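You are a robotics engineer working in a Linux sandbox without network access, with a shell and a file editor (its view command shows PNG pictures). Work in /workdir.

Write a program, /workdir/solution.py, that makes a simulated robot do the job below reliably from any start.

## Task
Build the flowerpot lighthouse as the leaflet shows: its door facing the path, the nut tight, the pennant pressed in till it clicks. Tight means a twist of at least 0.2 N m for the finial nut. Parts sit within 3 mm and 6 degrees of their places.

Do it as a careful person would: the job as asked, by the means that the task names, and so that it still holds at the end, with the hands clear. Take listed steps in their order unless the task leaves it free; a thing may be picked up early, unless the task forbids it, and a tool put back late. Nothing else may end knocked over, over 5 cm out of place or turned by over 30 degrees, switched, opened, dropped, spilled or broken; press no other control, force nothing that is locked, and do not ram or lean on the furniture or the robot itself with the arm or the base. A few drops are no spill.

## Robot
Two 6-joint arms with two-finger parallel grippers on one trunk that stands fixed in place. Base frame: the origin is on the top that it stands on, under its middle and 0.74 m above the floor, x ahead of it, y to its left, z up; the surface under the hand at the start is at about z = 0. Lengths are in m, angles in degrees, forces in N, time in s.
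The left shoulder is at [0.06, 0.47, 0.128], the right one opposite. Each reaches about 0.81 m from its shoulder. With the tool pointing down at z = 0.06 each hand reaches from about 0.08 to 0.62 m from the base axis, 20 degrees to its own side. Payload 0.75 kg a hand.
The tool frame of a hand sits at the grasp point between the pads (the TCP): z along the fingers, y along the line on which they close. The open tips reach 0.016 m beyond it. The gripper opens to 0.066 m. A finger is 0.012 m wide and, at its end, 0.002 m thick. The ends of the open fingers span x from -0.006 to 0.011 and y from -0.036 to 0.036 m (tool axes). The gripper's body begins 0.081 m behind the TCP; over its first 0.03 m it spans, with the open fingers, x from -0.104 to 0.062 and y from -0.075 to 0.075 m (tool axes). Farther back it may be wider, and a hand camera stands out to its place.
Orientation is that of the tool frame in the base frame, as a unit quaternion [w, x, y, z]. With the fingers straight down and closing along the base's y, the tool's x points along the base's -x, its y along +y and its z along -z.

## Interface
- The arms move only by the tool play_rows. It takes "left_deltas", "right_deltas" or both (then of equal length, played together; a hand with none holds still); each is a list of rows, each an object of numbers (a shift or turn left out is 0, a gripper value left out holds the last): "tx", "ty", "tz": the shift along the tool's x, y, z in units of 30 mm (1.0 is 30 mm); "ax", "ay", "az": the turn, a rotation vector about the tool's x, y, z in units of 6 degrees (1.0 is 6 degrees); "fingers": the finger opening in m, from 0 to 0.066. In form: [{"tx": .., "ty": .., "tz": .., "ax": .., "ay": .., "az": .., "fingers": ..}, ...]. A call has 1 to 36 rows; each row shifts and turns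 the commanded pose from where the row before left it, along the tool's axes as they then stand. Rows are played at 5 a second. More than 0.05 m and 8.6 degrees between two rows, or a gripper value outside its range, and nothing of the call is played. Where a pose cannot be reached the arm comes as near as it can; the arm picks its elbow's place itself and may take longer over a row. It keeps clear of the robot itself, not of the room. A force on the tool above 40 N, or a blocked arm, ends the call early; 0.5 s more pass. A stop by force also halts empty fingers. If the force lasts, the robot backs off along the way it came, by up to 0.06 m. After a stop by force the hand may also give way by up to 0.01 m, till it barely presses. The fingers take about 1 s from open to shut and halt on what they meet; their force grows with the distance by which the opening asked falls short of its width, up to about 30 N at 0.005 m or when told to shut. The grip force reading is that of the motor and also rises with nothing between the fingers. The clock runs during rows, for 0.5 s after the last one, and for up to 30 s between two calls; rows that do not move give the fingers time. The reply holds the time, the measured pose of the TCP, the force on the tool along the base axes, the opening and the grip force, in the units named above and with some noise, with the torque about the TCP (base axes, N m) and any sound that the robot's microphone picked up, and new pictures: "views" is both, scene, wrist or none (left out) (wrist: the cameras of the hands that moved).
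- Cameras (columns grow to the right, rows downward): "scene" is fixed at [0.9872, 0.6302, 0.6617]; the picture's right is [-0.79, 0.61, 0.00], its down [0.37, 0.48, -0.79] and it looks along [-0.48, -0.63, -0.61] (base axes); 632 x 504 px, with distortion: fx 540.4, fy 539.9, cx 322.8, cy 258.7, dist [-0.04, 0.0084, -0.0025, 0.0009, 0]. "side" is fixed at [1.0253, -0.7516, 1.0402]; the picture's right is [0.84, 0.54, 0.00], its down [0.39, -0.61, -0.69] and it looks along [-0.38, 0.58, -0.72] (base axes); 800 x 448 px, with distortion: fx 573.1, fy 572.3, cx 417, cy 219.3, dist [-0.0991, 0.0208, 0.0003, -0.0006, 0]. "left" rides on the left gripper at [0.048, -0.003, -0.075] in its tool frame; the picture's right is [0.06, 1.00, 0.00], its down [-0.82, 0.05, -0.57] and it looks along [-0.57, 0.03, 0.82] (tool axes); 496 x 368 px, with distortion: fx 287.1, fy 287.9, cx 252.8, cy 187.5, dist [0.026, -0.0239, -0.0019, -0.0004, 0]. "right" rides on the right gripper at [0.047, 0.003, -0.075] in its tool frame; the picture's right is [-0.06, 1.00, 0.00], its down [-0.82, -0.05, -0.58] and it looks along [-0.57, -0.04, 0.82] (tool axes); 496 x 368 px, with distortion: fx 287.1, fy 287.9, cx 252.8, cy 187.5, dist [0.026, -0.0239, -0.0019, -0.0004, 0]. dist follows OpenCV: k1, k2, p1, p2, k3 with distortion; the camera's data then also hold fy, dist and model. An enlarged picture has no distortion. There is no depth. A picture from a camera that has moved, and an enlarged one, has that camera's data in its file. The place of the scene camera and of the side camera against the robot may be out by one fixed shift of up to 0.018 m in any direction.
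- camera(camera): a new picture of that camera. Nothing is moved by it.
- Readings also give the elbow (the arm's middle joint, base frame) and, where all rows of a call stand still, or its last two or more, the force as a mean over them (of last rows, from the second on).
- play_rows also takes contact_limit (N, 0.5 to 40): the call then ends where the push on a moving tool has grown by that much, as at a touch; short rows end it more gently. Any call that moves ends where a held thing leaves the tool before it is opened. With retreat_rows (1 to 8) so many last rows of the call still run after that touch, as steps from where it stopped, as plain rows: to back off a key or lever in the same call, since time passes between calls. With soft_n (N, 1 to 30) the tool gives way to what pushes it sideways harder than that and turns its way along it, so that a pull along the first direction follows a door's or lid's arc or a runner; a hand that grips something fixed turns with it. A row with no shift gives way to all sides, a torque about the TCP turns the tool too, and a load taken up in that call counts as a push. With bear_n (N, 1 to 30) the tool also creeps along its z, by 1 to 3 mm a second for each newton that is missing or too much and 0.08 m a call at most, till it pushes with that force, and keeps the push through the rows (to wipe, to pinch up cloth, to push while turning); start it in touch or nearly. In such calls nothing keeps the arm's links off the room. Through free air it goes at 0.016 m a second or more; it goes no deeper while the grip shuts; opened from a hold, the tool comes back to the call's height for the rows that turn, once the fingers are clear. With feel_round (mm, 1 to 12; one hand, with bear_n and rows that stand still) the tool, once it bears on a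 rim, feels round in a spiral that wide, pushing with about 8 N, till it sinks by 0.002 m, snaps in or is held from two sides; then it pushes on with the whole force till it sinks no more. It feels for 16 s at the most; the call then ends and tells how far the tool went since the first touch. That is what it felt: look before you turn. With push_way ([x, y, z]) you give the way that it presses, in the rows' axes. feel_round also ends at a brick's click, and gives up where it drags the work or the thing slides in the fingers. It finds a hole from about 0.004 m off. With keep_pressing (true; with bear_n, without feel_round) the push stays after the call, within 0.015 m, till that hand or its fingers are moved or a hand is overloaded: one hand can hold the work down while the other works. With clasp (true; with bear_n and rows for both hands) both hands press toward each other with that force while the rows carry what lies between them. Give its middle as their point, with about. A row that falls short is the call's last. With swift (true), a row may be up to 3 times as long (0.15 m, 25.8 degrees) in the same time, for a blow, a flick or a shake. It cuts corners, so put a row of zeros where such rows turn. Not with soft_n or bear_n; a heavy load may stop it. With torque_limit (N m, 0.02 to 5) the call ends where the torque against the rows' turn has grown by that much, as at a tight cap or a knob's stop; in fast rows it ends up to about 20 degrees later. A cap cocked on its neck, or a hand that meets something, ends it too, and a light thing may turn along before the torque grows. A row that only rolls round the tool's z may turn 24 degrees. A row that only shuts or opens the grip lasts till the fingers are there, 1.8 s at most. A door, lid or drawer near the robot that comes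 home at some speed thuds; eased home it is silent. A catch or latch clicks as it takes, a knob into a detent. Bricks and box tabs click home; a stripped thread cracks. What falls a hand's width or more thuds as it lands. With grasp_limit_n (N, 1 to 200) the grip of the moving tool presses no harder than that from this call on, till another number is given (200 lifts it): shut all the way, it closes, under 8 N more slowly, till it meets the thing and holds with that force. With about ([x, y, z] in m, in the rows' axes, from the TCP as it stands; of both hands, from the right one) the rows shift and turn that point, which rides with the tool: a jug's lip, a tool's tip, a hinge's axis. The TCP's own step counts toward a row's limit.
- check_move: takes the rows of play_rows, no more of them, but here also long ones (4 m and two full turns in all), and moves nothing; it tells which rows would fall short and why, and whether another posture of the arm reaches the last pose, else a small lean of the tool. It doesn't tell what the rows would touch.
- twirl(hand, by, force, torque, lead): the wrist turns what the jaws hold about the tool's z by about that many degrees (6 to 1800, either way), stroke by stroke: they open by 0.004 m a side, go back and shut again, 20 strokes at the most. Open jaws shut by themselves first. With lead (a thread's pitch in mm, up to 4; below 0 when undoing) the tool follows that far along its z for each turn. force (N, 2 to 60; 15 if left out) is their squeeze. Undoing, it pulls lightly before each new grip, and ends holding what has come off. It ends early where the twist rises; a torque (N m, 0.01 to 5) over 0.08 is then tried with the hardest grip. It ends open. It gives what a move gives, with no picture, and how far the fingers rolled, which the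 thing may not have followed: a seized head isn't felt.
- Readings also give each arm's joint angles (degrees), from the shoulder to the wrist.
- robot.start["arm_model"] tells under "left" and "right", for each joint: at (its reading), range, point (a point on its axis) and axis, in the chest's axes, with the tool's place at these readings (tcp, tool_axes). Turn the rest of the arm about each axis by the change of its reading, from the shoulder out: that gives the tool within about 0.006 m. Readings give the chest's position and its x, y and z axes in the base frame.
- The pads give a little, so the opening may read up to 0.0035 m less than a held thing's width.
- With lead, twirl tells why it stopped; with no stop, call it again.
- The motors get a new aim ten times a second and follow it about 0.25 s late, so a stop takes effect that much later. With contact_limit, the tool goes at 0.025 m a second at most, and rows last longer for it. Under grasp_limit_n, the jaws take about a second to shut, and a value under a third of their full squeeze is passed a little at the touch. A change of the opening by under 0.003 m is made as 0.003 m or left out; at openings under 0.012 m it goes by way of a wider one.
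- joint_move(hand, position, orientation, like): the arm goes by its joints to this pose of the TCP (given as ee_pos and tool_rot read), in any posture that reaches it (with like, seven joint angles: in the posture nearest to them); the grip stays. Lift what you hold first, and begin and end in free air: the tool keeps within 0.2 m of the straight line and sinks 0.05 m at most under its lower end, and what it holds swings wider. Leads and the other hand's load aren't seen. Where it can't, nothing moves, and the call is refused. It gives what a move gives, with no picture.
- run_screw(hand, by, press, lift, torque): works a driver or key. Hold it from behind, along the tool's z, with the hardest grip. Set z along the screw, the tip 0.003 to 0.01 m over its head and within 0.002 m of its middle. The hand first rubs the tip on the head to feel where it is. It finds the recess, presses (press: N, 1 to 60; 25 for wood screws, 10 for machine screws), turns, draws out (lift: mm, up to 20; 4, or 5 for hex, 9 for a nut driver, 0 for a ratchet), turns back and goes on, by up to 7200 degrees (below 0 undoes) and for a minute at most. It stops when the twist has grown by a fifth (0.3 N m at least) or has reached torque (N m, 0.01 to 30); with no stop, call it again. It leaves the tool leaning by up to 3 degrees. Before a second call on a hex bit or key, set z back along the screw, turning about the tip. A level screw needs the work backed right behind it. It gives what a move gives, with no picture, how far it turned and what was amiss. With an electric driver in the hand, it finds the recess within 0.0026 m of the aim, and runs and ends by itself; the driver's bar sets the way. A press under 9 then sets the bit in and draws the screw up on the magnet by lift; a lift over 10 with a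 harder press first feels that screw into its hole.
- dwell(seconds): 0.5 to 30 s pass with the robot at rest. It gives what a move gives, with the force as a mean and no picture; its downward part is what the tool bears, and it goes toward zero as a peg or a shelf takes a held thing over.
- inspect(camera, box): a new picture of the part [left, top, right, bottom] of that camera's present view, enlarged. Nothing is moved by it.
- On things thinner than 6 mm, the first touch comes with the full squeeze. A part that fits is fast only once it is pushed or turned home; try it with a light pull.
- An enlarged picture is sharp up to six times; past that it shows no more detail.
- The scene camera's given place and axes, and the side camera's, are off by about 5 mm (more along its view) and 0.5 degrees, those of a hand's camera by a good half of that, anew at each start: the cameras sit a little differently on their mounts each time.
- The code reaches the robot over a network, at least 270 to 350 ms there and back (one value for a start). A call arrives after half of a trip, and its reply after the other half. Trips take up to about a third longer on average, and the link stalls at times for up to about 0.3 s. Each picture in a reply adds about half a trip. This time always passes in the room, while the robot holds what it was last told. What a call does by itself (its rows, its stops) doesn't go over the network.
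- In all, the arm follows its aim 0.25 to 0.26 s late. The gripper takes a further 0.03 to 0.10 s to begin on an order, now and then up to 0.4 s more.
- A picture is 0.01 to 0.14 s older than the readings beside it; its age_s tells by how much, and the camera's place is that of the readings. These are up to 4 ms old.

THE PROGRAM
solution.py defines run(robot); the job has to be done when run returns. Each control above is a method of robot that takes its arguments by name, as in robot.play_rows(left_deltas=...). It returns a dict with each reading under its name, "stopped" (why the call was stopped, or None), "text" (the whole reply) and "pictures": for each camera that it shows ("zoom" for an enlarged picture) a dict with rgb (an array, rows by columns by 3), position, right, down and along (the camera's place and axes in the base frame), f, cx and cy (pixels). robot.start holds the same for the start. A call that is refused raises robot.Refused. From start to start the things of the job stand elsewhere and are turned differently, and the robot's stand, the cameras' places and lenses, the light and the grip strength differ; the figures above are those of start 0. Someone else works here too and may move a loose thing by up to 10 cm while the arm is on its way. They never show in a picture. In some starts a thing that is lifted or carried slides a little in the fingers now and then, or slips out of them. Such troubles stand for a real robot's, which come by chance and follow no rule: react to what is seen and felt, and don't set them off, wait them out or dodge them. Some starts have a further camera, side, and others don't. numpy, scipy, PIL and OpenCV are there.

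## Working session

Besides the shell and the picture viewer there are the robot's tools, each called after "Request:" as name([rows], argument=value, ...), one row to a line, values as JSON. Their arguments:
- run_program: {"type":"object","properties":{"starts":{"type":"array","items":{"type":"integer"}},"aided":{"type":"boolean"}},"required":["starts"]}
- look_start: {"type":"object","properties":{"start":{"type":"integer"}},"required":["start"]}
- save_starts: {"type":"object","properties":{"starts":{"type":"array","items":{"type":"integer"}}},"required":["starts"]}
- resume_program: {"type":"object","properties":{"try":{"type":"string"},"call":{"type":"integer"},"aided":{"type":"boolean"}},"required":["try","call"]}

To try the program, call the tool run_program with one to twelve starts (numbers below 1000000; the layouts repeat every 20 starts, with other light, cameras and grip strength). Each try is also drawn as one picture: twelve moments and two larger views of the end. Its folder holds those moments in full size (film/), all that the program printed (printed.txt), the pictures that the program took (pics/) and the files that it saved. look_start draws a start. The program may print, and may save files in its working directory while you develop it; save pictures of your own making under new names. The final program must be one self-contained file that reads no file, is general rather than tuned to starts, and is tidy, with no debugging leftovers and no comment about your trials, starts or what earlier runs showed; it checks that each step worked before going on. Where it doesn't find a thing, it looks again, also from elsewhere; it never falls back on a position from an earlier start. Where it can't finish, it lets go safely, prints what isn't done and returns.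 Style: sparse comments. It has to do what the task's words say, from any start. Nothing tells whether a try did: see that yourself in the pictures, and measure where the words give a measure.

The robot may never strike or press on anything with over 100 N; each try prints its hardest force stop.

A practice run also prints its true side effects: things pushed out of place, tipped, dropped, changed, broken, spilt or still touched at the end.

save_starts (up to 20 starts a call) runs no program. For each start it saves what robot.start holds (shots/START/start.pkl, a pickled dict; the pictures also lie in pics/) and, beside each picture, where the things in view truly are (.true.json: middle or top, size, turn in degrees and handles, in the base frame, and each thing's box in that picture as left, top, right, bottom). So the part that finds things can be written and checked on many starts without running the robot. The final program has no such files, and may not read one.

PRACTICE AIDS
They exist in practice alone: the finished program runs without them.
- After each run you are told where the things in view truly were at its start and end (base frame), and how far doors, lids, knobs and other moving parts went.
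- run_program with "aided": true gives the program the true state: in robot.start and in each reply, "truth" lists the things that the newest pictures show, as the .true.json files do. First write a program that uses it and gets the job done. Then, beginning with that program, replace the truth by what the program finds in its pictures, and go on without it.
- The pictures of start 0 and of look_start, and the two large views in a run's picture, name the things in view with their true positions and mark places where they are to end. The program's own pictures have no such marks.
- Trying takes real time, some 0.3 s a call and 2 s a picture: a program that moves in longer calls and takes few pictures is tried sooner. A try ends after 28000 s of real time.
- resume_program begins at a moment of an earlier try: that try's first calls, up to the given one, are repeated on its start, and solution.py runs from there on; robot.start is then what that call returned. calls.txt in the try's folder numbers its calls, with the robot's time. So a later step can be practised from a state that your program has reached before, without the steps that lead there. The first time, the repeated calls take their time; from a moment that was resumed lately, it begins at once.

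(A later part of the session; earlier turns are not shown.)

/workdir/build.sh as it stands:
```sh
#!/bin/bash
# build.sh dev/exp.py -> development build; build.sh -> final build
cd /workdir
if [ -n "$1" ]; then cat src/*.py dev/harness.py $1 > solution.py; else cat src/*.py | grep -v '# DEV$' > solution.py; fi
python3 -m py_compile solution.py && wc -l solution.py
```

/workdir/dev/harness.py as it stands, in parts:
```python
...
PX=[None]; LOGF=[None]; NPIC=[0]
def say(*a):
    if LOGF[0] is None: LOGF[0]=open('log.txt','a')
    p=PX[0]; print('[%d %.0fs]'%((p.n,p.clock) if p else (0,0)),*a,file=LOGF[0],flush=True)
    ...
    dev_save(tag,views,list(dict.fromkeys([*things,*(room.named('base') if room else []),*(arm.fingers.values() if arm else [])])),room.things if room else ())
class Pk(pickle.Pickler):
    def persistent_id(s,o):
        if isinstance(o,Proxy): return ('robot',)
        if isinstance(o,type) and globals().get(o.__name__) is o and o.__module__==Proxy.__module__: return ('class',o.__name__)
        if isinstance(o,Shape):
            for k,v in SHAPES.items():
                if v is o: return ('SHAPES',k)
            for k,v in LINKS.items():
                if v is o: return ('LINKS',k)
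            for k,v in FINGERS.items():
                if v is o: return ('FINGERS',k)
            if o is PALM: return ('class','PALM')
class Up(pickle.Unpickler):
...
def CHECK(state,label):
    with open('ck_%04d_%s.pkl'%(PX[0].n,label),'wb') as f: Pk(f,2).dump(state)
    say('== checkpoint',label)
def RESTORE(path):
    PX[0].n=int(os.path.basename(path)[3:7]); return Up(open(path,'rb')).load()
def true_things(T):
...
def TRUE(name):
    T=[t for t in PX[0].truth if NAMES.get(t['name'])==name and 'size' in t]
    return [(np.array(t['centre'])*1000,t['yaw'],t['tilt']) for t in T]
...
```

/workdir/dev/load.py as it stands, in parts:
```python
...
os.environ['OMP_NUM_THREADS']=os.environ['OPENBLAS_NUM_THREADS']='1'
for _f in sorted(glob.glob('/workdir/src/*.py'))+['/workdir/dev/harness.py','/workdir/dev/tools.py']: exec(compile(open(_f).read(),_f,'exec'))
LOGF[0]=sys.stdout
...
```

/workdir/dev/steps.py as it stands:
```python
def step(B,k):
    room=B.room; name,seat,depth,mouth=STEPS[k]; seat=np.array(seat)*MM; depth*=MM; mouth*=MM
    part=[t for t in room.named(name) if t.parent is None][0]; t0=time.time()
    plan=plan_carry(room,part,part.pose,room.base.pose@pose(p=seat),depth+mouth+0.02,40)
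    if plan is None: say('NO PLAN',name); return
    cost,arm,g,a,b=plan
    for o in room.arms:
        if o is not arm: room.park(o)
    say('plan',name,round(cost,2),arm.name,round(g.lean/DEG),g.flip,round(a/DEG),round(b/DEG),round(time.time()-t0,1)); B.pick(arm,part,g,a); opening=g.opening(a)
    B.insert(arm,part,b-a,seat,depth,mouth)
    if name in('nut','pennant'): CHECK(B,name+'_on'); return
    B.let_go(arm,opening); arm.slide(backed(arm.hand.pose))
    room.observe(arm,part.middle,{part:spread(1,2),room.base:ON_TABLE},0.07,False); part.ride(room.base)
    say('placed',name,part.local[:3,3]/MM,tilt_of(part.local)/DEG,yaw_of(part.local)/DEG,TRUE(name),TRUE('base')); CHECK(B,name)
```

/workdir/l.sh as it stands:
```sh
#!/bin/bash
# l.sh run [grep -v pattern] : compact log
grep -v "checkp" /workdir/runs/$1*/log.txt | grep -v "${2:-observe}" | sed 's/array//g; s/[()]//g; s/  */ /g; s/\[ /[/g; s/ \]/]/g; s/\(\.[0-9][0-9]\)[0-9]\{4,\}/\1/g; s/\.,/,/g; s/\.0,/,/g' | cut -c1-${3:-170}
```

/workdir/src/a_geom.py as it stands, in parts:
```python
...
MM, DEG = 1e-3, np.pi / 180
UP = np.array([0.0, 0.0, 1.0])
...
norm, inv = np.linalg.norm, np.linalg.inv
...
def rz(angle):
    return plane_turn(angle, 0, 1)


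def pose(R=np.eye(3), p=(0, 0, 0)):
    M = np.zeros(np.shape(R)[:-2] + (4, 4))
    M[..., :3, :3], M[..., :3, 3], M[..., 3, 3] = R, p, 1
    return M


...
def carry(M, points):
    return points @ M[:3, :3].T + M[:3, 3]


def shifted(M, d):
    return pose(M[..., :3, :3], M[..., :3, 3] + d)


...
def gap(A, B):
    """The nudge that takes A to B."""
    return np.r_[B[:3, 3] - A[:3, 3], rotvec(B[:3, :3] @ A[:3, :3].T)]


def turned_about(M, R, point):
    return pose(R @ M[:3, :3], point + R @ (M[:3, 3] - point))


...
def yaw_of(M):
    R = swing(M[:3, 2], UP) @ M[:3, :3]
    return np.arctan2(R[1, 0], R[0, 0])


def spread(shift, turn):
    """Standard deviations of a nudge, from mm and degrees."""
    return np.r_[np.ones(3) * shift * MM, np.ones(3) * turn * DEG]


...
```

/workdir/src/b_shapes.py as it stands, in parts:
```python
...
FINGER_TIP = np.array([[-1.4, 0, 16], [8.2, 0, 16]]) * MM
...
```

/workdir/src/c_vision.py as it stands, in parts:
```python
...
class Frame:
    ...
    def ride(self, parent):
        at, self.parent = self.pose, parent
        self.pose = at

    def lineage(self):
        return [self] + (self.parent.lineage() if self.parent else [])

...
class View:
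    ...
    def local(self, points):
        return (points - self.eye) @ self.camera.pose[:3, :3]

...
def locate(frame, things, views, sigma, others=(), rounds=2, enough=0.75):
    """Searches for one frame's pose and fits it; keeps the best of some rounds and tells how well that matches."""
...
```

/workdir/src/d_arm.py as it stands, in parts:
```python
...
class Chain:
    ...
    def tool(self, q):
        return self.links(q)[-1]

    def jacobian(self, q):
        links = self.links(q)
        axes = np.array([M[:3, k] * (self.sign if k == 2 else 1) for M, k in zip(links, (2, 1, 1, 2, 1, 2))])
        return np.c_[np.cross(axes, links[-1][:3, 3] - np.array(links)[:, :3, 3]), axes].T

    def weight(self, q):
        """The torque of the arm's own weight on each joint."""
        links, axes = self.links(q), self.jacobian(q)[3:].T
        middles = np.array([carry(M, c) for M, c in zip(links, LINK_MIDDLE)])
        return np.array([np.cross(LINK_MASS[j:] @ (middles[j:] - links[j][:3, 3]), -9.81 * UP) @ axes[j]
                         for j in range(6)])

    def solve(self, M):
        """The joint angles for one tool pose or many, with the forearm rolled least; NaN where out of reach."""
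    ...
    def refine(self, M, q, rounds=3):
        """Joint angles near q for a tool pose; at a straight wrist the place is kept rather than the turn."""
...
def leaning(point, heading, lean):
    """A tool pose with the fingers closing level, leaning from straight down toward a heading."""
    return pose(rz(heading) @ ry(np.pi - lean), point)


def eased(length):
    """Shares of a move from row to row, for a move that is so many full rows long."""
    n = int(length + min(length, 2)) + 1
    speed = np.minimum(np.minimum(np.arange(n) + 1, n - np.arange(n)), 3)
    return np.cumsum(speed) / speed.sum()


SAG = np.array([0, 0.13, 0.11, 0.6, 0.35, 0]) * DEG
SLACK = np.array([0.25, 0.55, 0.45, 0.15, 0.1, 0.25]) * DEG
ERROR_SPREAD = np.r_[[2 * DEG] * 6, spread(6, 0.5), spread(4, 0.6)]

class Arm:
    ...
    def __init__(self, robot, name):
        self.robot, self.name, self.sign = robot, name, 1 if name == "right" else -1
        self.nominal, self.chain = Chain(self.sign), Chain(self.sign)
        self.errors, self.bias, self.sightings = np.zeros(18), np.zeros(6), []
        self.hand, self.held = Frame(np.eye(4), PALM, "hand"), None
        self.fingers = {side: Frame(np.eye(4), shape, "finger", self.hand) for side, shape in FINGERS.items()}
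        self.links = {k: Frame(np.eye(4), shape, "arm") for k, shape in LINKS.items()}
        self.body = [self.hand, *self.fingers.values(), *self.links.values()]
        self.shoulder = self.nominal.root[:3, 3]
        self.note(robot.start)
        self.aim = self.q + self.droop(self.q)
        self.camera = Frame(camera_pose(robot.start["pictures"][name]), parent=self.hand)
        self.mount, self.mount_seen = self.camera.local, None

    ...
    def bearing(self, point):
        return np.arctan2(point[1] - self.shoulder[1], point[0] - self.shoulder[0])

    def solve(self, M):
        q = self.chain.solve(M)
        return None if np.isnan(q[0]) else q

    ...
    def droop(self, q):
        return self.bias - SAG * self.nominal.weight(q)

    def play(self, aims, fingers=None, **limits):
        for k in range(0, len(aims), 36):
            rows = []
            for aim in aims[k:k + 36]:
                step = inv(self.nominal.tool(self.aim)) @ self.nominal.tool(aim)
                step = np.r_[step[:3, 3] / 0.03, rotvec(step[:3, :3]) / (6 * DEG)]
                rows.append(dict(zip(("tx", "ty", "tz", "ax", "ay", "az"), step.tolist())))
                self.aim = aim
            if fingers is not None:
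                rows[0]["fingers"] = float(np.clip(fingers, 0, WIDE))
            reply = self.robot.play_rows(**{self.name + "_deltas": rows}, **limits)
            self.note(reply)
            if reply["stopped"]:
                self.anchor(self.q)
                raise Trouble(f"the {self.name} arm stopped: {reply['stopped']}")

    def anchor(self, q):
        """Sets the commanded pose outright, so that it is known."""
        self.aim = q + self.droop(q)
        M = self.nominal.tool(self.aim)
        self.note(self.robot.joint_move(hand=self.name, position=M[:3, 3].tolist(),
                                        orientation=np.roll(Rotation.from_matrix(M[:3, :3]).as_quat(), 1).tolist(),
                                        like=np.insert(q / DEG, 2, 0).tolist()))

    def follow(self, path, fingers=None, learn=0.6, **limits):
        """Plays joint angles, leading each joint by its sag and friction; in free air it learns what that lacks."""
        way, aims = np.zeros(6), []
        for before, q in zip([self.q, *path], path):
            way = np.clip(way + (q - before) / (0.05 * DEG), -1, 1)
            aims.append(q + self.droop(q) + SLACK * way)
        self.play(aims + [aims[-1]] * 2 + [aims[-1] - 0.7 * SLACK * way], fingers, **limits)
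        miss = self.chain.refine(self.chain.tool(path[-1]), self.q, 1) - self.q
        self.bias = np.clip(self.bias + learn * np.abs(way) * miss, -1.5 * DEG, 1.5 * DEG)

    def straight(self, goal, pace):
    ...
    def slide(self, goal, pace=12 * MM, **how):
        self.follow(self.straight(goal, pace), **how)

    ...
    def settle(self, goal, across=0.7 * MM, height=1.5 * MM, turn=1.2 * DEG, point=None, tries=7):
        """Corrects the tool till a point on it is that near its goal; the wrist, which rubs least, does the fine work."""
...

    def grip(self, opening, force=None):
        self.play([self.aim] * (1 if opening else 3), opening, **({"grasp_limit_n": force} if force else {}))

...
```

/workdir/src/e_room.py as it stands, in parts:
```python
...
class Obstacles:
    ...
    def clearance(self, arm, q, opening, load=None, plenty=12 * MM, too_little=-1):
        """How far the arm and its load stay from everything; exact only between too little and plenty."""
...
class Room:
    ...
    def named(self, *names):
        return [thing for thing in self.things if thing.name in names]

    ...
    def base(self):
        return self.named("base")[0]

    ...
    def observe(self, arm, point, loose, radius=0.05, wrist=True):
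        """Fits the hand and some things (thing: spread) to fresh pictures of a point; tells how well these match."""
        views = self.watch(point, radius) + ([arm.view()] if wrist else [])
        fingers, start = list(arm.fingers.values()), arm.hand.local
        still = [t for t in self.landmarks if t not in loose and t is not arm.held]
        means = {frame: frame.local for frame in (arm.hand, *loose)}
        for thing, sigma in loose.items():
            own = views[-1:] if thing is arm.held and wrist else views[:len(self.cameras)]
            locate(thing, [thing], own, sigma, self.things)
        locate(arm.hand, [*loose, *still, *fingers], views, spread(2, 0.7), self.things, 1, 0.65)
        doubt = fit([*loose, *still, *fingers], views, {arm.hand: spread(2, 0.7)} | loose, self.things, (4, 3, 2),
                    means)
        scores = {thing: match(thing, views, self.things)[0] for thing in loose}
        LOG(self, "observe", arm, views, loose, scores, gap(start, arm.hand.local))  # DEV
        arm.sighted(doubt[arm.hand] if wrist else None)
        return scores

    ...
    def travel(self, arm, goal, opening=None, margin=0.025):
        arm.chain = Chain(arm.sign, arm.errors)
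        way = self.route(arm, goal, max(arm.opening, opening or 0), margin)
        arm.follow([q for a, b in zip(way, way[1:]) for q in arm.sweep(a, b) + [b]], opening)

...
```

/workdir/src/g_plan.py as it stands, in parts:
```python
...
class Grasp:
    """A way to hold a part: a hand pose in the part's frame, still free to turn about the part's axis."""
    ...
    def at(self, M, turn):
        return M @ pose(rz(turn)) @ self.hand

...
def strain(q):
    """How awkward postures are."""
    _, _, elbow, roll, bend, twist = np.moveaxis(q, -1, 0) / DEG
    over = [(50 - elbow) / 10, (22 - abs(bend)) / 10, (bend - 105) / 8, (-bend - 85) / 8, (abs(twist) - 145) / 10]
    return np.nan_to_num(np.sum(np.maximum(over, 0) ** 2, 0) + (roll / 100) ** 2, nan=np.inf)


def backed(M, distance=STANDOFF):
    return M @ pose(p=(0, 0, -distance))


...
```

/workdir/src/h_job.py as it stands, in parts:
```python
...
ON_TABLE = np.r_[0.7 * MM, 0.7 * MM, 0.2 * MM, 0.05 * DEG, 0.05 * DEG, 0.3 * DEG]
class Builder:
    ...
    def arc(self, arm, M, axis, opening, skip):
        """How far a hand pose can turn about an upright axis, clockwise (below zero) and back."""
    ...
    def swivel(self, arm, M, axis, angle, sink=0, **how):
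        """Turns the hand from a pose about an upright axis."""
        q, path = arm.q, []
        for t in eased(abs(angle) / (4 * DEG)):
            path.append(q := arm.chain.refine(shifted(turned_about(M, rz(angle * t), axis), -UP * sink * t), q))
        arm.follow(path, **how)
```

```bash
cd /workdir
python3 - <<'E'
s=open('/workdir/src/d_arm.py').read()
s=s.replace("ERROR_SPREAD =","STIFFNESS = np.array([43, 265, 227, 10.4, 37, 10.4])\nERROR_SPREAD =")
s=s.replace("        return self.bias - SAG * self.nominal.weight(q)\n","        return self.bias - SAG * self.nominal.weight(q) + self.push @ self.nominal.jacobian(q)[:3] / STIFFNESS\n")
s=s.replace("self.errors, self.bias, self.sightings = np.zeros(18), np.zeros(6), []","self.errors, self.bias, self.push, self.sightings = np.zeros(18), np.zeros(6), np.zeros(3), []")
s=s.replace('''                self.anchor(self.q)
                raise''','''                self.aim = self.q
                self.play([self.q + self.droop(self.q)])
                raise''')
s=s.replace('''        miss = self.chain.refine(self.chain.tool(path[-1]), self.q, 1) - self.q
''','''        miss = self.chain.refine(self.chain.tool(path[-1]), self.q, 1) - self.q
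        JOINTS(self, aims[-1], way, path[-1], learn)  # DEV
''')
s=s.replace('''    def grip(self, opening''','''    def bear(self, force):
        """Changes the force with which the tool presses on what it rests on, without moving on."""
        steps, aim = eased(norm(force - self.push) / 2), self.aim
        change = (force - self.push) @ self.nominal.jacobian(self.q)[:3] / STIFFNESS
        self.push = force
        self.play([aim + change * t for t in steps] + [aim + change] * 2)

    def grip(self, opening''')
open('/workdir/src/d_arm.py','w').write(s)
s=open('/workdir/src/e_room.py').read()
s=s.replace("            locate(thing, [thing], own, sigma, self.things)","            locate(thing, [t for t in self.things if thing in t.lineage()], own, sigma, self.things)")
open('/workdir/src/e_room.py','w').write(s)
s=open('/workdir/dev/harness.py').read()
s=s.replace("class Pk(",'''def JOINTS(arm,aim,way,goal,learn):
    with open('joints.txt','a') as f: print(arm.sign,learn,int(arm.held is not None),*np.r_[aim,way,goal,arm.q,arm.aim,arm.force,arm.moment,arm.push].round(6),file=f)
class Pk(''')
s=s.replace("    PX[0].n=int(os.path.basename(path)[3:7]); return Up(open(path,'rb')).load()","""    PX[0].n=int(os.path.basename(path)[3:7]); B=Up(open(path,'rb')).load()
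    for a in B.room.arms: a.__dict__.setdefault('push',np.zeros(3))
    return B""")
open('/workdir/dev/harness.py','w').write(s)
E
cat >> src/h_job.py <<'E'

    def steady(self, arm):
        """Holds the base down with shut fingertips."""
        room, options = self.room, []
        obstacles = room.obstacles(arm, other_arm=False)
        for x, y, side, lean in itertools.product(range(-80, 81, 20), (-56, -28, 0, 28, 56), (-20, 0, 20), (35, 45, 55)):
            point = carry(room.base.pose, np.array([x, y, 29]) * MM)
            M = leaning(point, arm.bearing(point) + side * DEG, lean * DEG) @ pose(p=-FINGER_TIP[1])
            if (cost := strain(q := arm.chain.solve(M))) < 4 and obstacles.clearance(arm, q, 0.004, None, 7 * MM) > 5 * MM:
                aside = abs(np.sin(arm.bearing(point) - arm.bearing(room.base.middle))) * 0.6
                options.append((cost + np.hypot(x, y) / 30 + aside * 20 + abs(side) / 40, M))
        M = min(options, key=lambda o: o[0])[1]
        room.travel(arm, arm.solve(shifted(backed(M, 0.02), UP * 0.02)), 0.004)
        room.observe(arm, M[:3, 3], {room.base: ON_TABLE}, 0.08)
        arm.slide(M)
        arm.settle(M, 2.5 * MM, 3 * MM, 3 * DEG)
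        arm.slide(shifted(M, -UP * 8 * MM), 4 * MM, learn=0)
        arm.bear(-UP * 10)
E
cp dev/steps.py dev/e8.py; cat >> dev/e8.py <<'E'
def dev_main(robot):
    B=RESTORE(glob.glob('/workdir/runs/020_start0/ck*s13.pkl')[0]); room=B.room; arm,other=room.arms; nut=room.named('nut')[0]; base=room.base; nut.ride(base)
    B.steady(other); say('steady',other.force,other.hand.pose[:3,3]/MM,other.q/DEG)
    g=Grasp('nut',10,26,50,0,10)
    def look():
        base.pose=pose(rz(yaw_of(base.pose)),base.pose[:3,3]); nut.local=pose(p=UP*nut.local[2,3])
        room.observe(arm,nut.middle-UP*0.02,{base:ON_TABLE*2,nut:np.r_[.4*MM,.4*MM,1*MM,.001,.001,.01]},0.06,False)
        say('  nut',nut.local[:3,3]/MM,TRUE('nut'),TRUE('base'),TRUE('roof'))
    def centred(): return g.at(pose(p=nut.pose[:3,3]),yaw_of(arm.hand.pose@inv(g.hand)))
    arm.slide(centred())
    for k in range(18):
        M=centred(); axis=nut.pose[:3,3].copy(); lo,hi=B.arc(arm,M,axis,0.04,[nut]); B.swivel(arm,M,axis,hi)
        look(); near=nut.local[2,3]<0.2224
        M=centred(); arm.settle(M,0.8*MM,2*MM,2*DEG,tries=3); arm.grip(0,20); axis=nut.pose[:3,3].copy(); lo,hi=B.arc(arm,M,axis,0.04,[nut]); say('stroke',k,lo/DEG,arm.force,arm.moment*100,arm.opening)
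        if near: CHECK(B,'n%d'%k)
        n=6 if near else 2
        for i in range(n):
            B.swivel(arm,turned_about(M,rz(lo*i/n),axis),axis,lo/n,learn=0); say('   turned',gap(turned_about(M,rz(lo*(i+1)/n),axis),arm.hand.pose)/spread(1,1),arm.force,arm.moment*100,arm.opening)
            if arm.moment[2]>0.3: break
        tight=arm.moment[2]>0.3
        if tight: look()
        arm.grip(0.038); nut.local=shifted(nut.local,UP*lo/(2*np.pi)*1.25*MM)
        if tight: look(); CHECK(B,'tight'); break
E
./build.sh dev/e8.py
```

```text
1430 solution.py
```

Request:
resume_program(try="020_start0", call=572, aided=true)

```text
start 0: the program ran to its end; ended at 1665 s after 196 calls; force stops 0; side effects: light base is still touched; picture: runs/022_start0/film.png
truly, at the start (base frame, m): lighthouse base middle [0.569, -0.017, 0.116], turned -70.0 degrees; large tower pot middle [0.428, -0.25, 0.04], turned 90.0 degrees; medium tower pot middle [0.531, -0.262, 0.036], turned 8.0 degrees; small tower pot middle [0.548, -0.362, 0.032], turned -71.0 degrees; wooden spacer middle [0.616, -0.378, 0.028], turned 159.0 degrees; wooden spacer middle [0.632, -0.295, 0.028], turned 141.0 degrees; gallery saucer middle [0.371, 0.213, 0.016], turned 2.0 degrees; lamp bead middle [0.32, 0.311, 0.011], turned -57.0 degrees; lantern tube middle [0.51, 0.137, 0.021], turned 67.0 degrees; lantern roof middle [0.441, 0.399, 0.015], turned 105.0 degrees; toy hut middle [0.624, 0.353, 0.029], turned 61.0 degrees; toy tree middle [0.559, 0.32, 0.04], turned 108.0 degrees; finial nut middle [0.655, 0.174, 0.017], turned -60.0 degrees; blue pennant middle [0.529, 0.393, 0.013], turned 47.0 degrees; leaflet middle [0.2, -0.083, 0.133], turned 98.0 degrees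; ware board middle [0.503, -0.305, 0.005], turned 90.0 degrees
truly, at the end (base frame, m): lighthouse base middle [0.483, -0.039, 0.116], turned -33.0 degrees; large tower pot middle [0.484, -0.039, 0.055], turned 15.0 degrees; medium tower pot middle [0.483, -0.039, 0.102], turned -87.0 degrees; small tower pot middle [0.483, -0.039, 0.149], turned 44.0 degrees; gallery saucer middle [0.483, -0.039, 0.179], turned -37.0 degrees; lamp bead middle [0.483, -0.039, 0.188], turned 2.0 degrees; lantern tube middle [0.483, -0.04, 0.193], turned 45.0 degrees; lantern roof middle [0.483, -0.039, 0.213], turned -68.0 degrees; toy hut middle [0.624, 0.353, 0.029], turned 61.0 degrees; toy tree middle [0.415, -0.015, 0.043], turned 68.0 degrees; finial nut middle [0.483, -0.039, 0.236], turned -55.0 degrees; blue pennant middle [0.529, 0.393, 0.013], turned 47.0 degrees; leaflet middle [0.2, -0.083, 0.133], turned 98.0 degrees; ware board middle [0.503, -0.305, 0.005], turned 90.0 degrees; ware board middle [0.5, 0.27, 0.012], turned 90.0 degrees
cpu 50.858740352
```

```bash
cd /workdir; ./l.sh 022 | head -9; echo ...; ./l.sh 022 | tail -36; ls runs/022*/*.pkl
```

```text
[579 1190s] steady [3.5 2.4 10.3] [434.1 -73.3 42.4] [44.8 25.3 99.1 5.4 20.9 -4.9]
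[583 1198s] nut [-0. 0.7 224.5] [[483, -37, 239.], -158, 0] [[483, -37, 116.], -33, 0] [[483, -38, 213.], -42, 0]
[587 1209s] stroke 0 -68.0 [0.2 2.2 1.6] [-1. -13. 3.] 0.0249
[588 1212s] turned [0.9 -0.3 1.2 -0.1 -0.2 0.1] [0.5 -1.1 2.1] [12. 0. 3.] 0.0246
[589 1216s] turned [0.6 -0.2 1. -0.4 -0.2 0.6] [-4.6 2.2 0.2] [-10. -9. 7.] 0.0246
[593 1223s] nut [-0. 0.8 224.3] [[483, -37, 239.], 129, 0] [[483, -37, 116.], -33, 0] [[483, -38, 213.], -42, 0]
[596 1232s] stroke 1 -68.0 [0.4 -2.4 3.] [10. 13. 0.] 0.0249
[597 1236s] turned [0.8 -0.4 1.2 -0.5 -0.2 -0.] [3.9 -5.2 0.3] [-5. -3. 2.] 0.0246
[598 1239s] turned [0.5 0.8 1.2 -0.1 0. 0.1] [-4.9 4.1 0.7] [-7. -7. 3.] 0.0235
...
[716 1538s] turned [0.3 0.3 0.6 0.2 -0.1 0.2] [-0.8 0.3 4.2] [18. 13. -1.] 0.0235
[717 1541s] turned [0.6 0.3 0.4 0.2 0.1 0.3] [0.4 1.5 -0.2] [-11. -8. 1.] 0.0235
[718 1543s] turned [0.7 0.4 0.5 0.2 0.2 0.4] [-1.4 2.3 -0.2] [-3. -6. 9.] 0.0235
[719 1546s] turned [1. 0.8 0.4 0.4 0.3 0.3] [-2.8 2.4 0.7] [-9. 1. 7.] 0.0235
[723 1553s] nut [-0.5 0.6 221.5] [[483, -39, 236.], -16, 0] [[483, -39, 116.], -33, 0] [[483, -39, 213.], -47, 0]
[724 1558s] stroke 14 -68.0 [-1.9 4.6 -0.1] [-14. 4. 6.] 0.0252
[725 1561s] turned [1.3 -0.5 3.2 -0. -0.3 0.2] [1.5 -3.6 4.] [9. 0. 5.] 0.0249
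[726 1563s] turned [1.1 -0.5 2.7 -0. -0.2 -0.2] [0.3 -1.3 4.5] [15. 8. 8.] 0.0235
[727 1566s] turned [1.1 -0.7 2.7 -0.1 -0.2 0.3] [2.7 -3. 2.4] [2. 11. 4.] 0.0235
[728 1568s] turned [0.9 -0.7 2.6 -0.1 -0.1 -0.1] [0.2 1.2 2.6] [-2. -1. 6.] 0.0235
[729 1571s] turned [0.9 -0.6 2.5 -0.4 0.1 0.3] [-0.9 0.5 -0.2] [-4. -3. 8.] 0.0244
[730 1573s] turned [0.5 -0.3 2.3 -0. 0.1 -0.] [-2.8 1.9 0.3] [-7. -15. 7.] 0.0252
[734 1580s] nut [-0.6 0.6 221.5] [[483, -39, 236.], -40, 0] [[483, -39, 116.], -33, 0] [[483, -39, 213.], -55, 0]
[735 1586s] stroke 15 -68.0 [0.8 -1.2 4.3] [8. 8. 0.] 0.0235
[736 1588s] turned [1.2 -0.6 0.3 -0.2 -0.2 0.1] [2. -3.6 2.] [7. 0. 14.] 0.0244
[737 1591s] turned [1.3 -0.8 0.1 -0.2 -0.4 0.2] [2.3 -3.9 2.1] [9. -1. 13.] 0.0252
[738 1594s] turned [1.1 -0.5 -0.2 0. -0.3 0.1] [2.4 -2.8 1.8] [9. 6. -2.] 0.0252
[739 1596s] turned [0.8 0. -0.2 0.4 -0.1 0.2] [-1. 1.3 0.6] [1. -1. -1.] 0.0241
[740 1598s] turned [1. -0.2 -0.3 0.1 0.2 0.3] [-1.9 1.7 -0.2] [-3. -6. 8.] 0.0241
[741 1601s] turned [0.9 -0.5 -0.6 0.2 0.3 0.2] [-3. 1.7 -0.4] [-7. 2. -2.] 0.0249
[745 1608s] nut [-0.5 0.7 221.5] [[483, -39, 236.], -46, 0] [[483, -39, 116.], -33, 0] [[483, -39, 213.], -60, 0]
[749 1619s] stroke 16 -68.0 [0. 1.7 0.6] [2. -2. 0.] 0.0241
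[750 1621s] turned [2.6 -0.9 2.3 -0.4 -0.2 0.2] [0.6 -3.3 3.1] [8. -7. 24.] 0.0235
[751 1624s] turned [3.4 -2.2 2.1 -1.1 -0.3 0.1] [5.9 -6.7 3.7] [-8. 15. 8.] 0.0246
[752 1626s] turned [2.1 -1.7 2.5 -0.7 -0.2 0.2] [2.9 -5.3 0.9] [-2. 6. 5.] 0.0252
[753 1628s] turned [0.8 -0.8 2.2 -0.4 0. 0.4] [-2.1 1.6 -0.2] [-8. -9. 2.] 0.0249
[754 1631s] turned [1. -1. 2.1 -0.4 -0. 0.4] [-2.3 1.2 -0.5] [-18. -1. -9.] 0.0235
[755 1634s] turned [0.9 -1.7 2.3 -0.4 0.3 0.4] [-4. 3. -2.1] [-6. -8. 12.] 0.0244
[759 1641s] nut [-0.5 0.7 221.5] [[483, -39, 236.], -51, 0] [[483, -39, 116.], -33, 0] [[483, -39, 213.], -64, 0]
[761 1648s] stroke 17 -68.0 [-1.8 3.9 -0.6] [-1. -1. -6.] 0.0249
[762 1651s] turned [0.7 -0.4 0.3 0. -0.4 0.1] [1.8 -2.6 0.] [-2. -4. 0.] 0.0238
[763 1653s] turned [0.8 -0.4 0.1 -0.2 -0.2 -0.] [3. -3.6 1.4] [7. -10. 11.] 0.0244
[764 1656s] turned [0.6 -0.1 0. -0.2 -0.1 0.] [2.1 -2.8 0.5] [-4. -12. 6.] 0.0252
[765 1658s] turned [0.5 -0. -0. -0. 0.3 0.4] [-1.3 -0.2 -0.7] [3. -2. 3.] 0.0252
[766 1660s] turned [0.4 0.8 0. -0. 0.2 0.4] [-2.9 2.6 0.] [0. -5. -2.] 0.0241
[767 1663s] turned [0.6 -0.7 -0.1 0.1 0.4 0.4] [-4.7 2.8 -0.6] [-9. -4. 8.] 0.0241
runs/022_start0/ck_0678_n10.pkl
runs/022_start0/ck_0689_n11.pkl
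runs/022_start0/ck_0702_n12.pkl
runs/022_start0/ck_0713_n13.pkl
runs/022_start0/ck_0724_n14.pkl
runs/022_start0/ck_0735_n15.pkl
runs/022_start0/ck_0749_n16.pkl
runs/022_start0/ck_0761_n17.pkl
```

```bash
cd /workdir; ls; wc -l src/*.py dev/*.py; cat build.sh l.sh
```

```text
__pycache__
build.sh
dev
l.sh
mont.py
pics
runs
shots
solution.py
src
start0
v.sh
   270 src/a_geom.py
    77 src/b_shapes.py
   267 src/c_vision.py
   268 src/d_arm.py
   187 src/e_room.py
   105 src/g_plan.py
   122 src/h_job.py
    29 dev/dims0.py
    11 dev/e1.py
    13 dev/e2.py
    17 dev/e3.py
    17 dev/e4.py
    17 dev/e5.py
    33 dev/e6.py
    35 dev/e7.py
    37 dev/e8.py
    29 dev/errfit.py
    71 dev/fitdims.py
    37 dev/grip.py
    37 dev/grip2.py
    97 dev/harness.py
    44 dev/kin0.py
     7 dev/load.py
     3 dev/rec.py
    14 dev/steps.py
    22 dev/tools.py
    18 dev/wristcal.py
  1884 total
#!/bin/bash
# build.sh dev/exp.py -> development build; build.sh -> final build
cd /workdir
if [ -n "$1" ]; then cat src/*.py dev/harness.py $1 > solution.py; else cat src/*.py | grep -v '# DEV$' > solution.py; fi
python3 -m py_compile solution.py && wc -l solution.py
#!/bin/bash
# l.sh run [grep -v pattern] : compact log
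grep -v "checkp" /workdir/runs/$1*/log.txt | grep -v "${2:-observe}" | sed 's/array//g; s/[()]//g; s/  */ /g; s/\[ /[/g; s/ \]/]/g; s/\(\.[0-9][0-9]\)[0-9]\{4,\}/\1/g; s/\.,/,/g; s/\.0,/,/g' | cut -c1-${3:-170}
```

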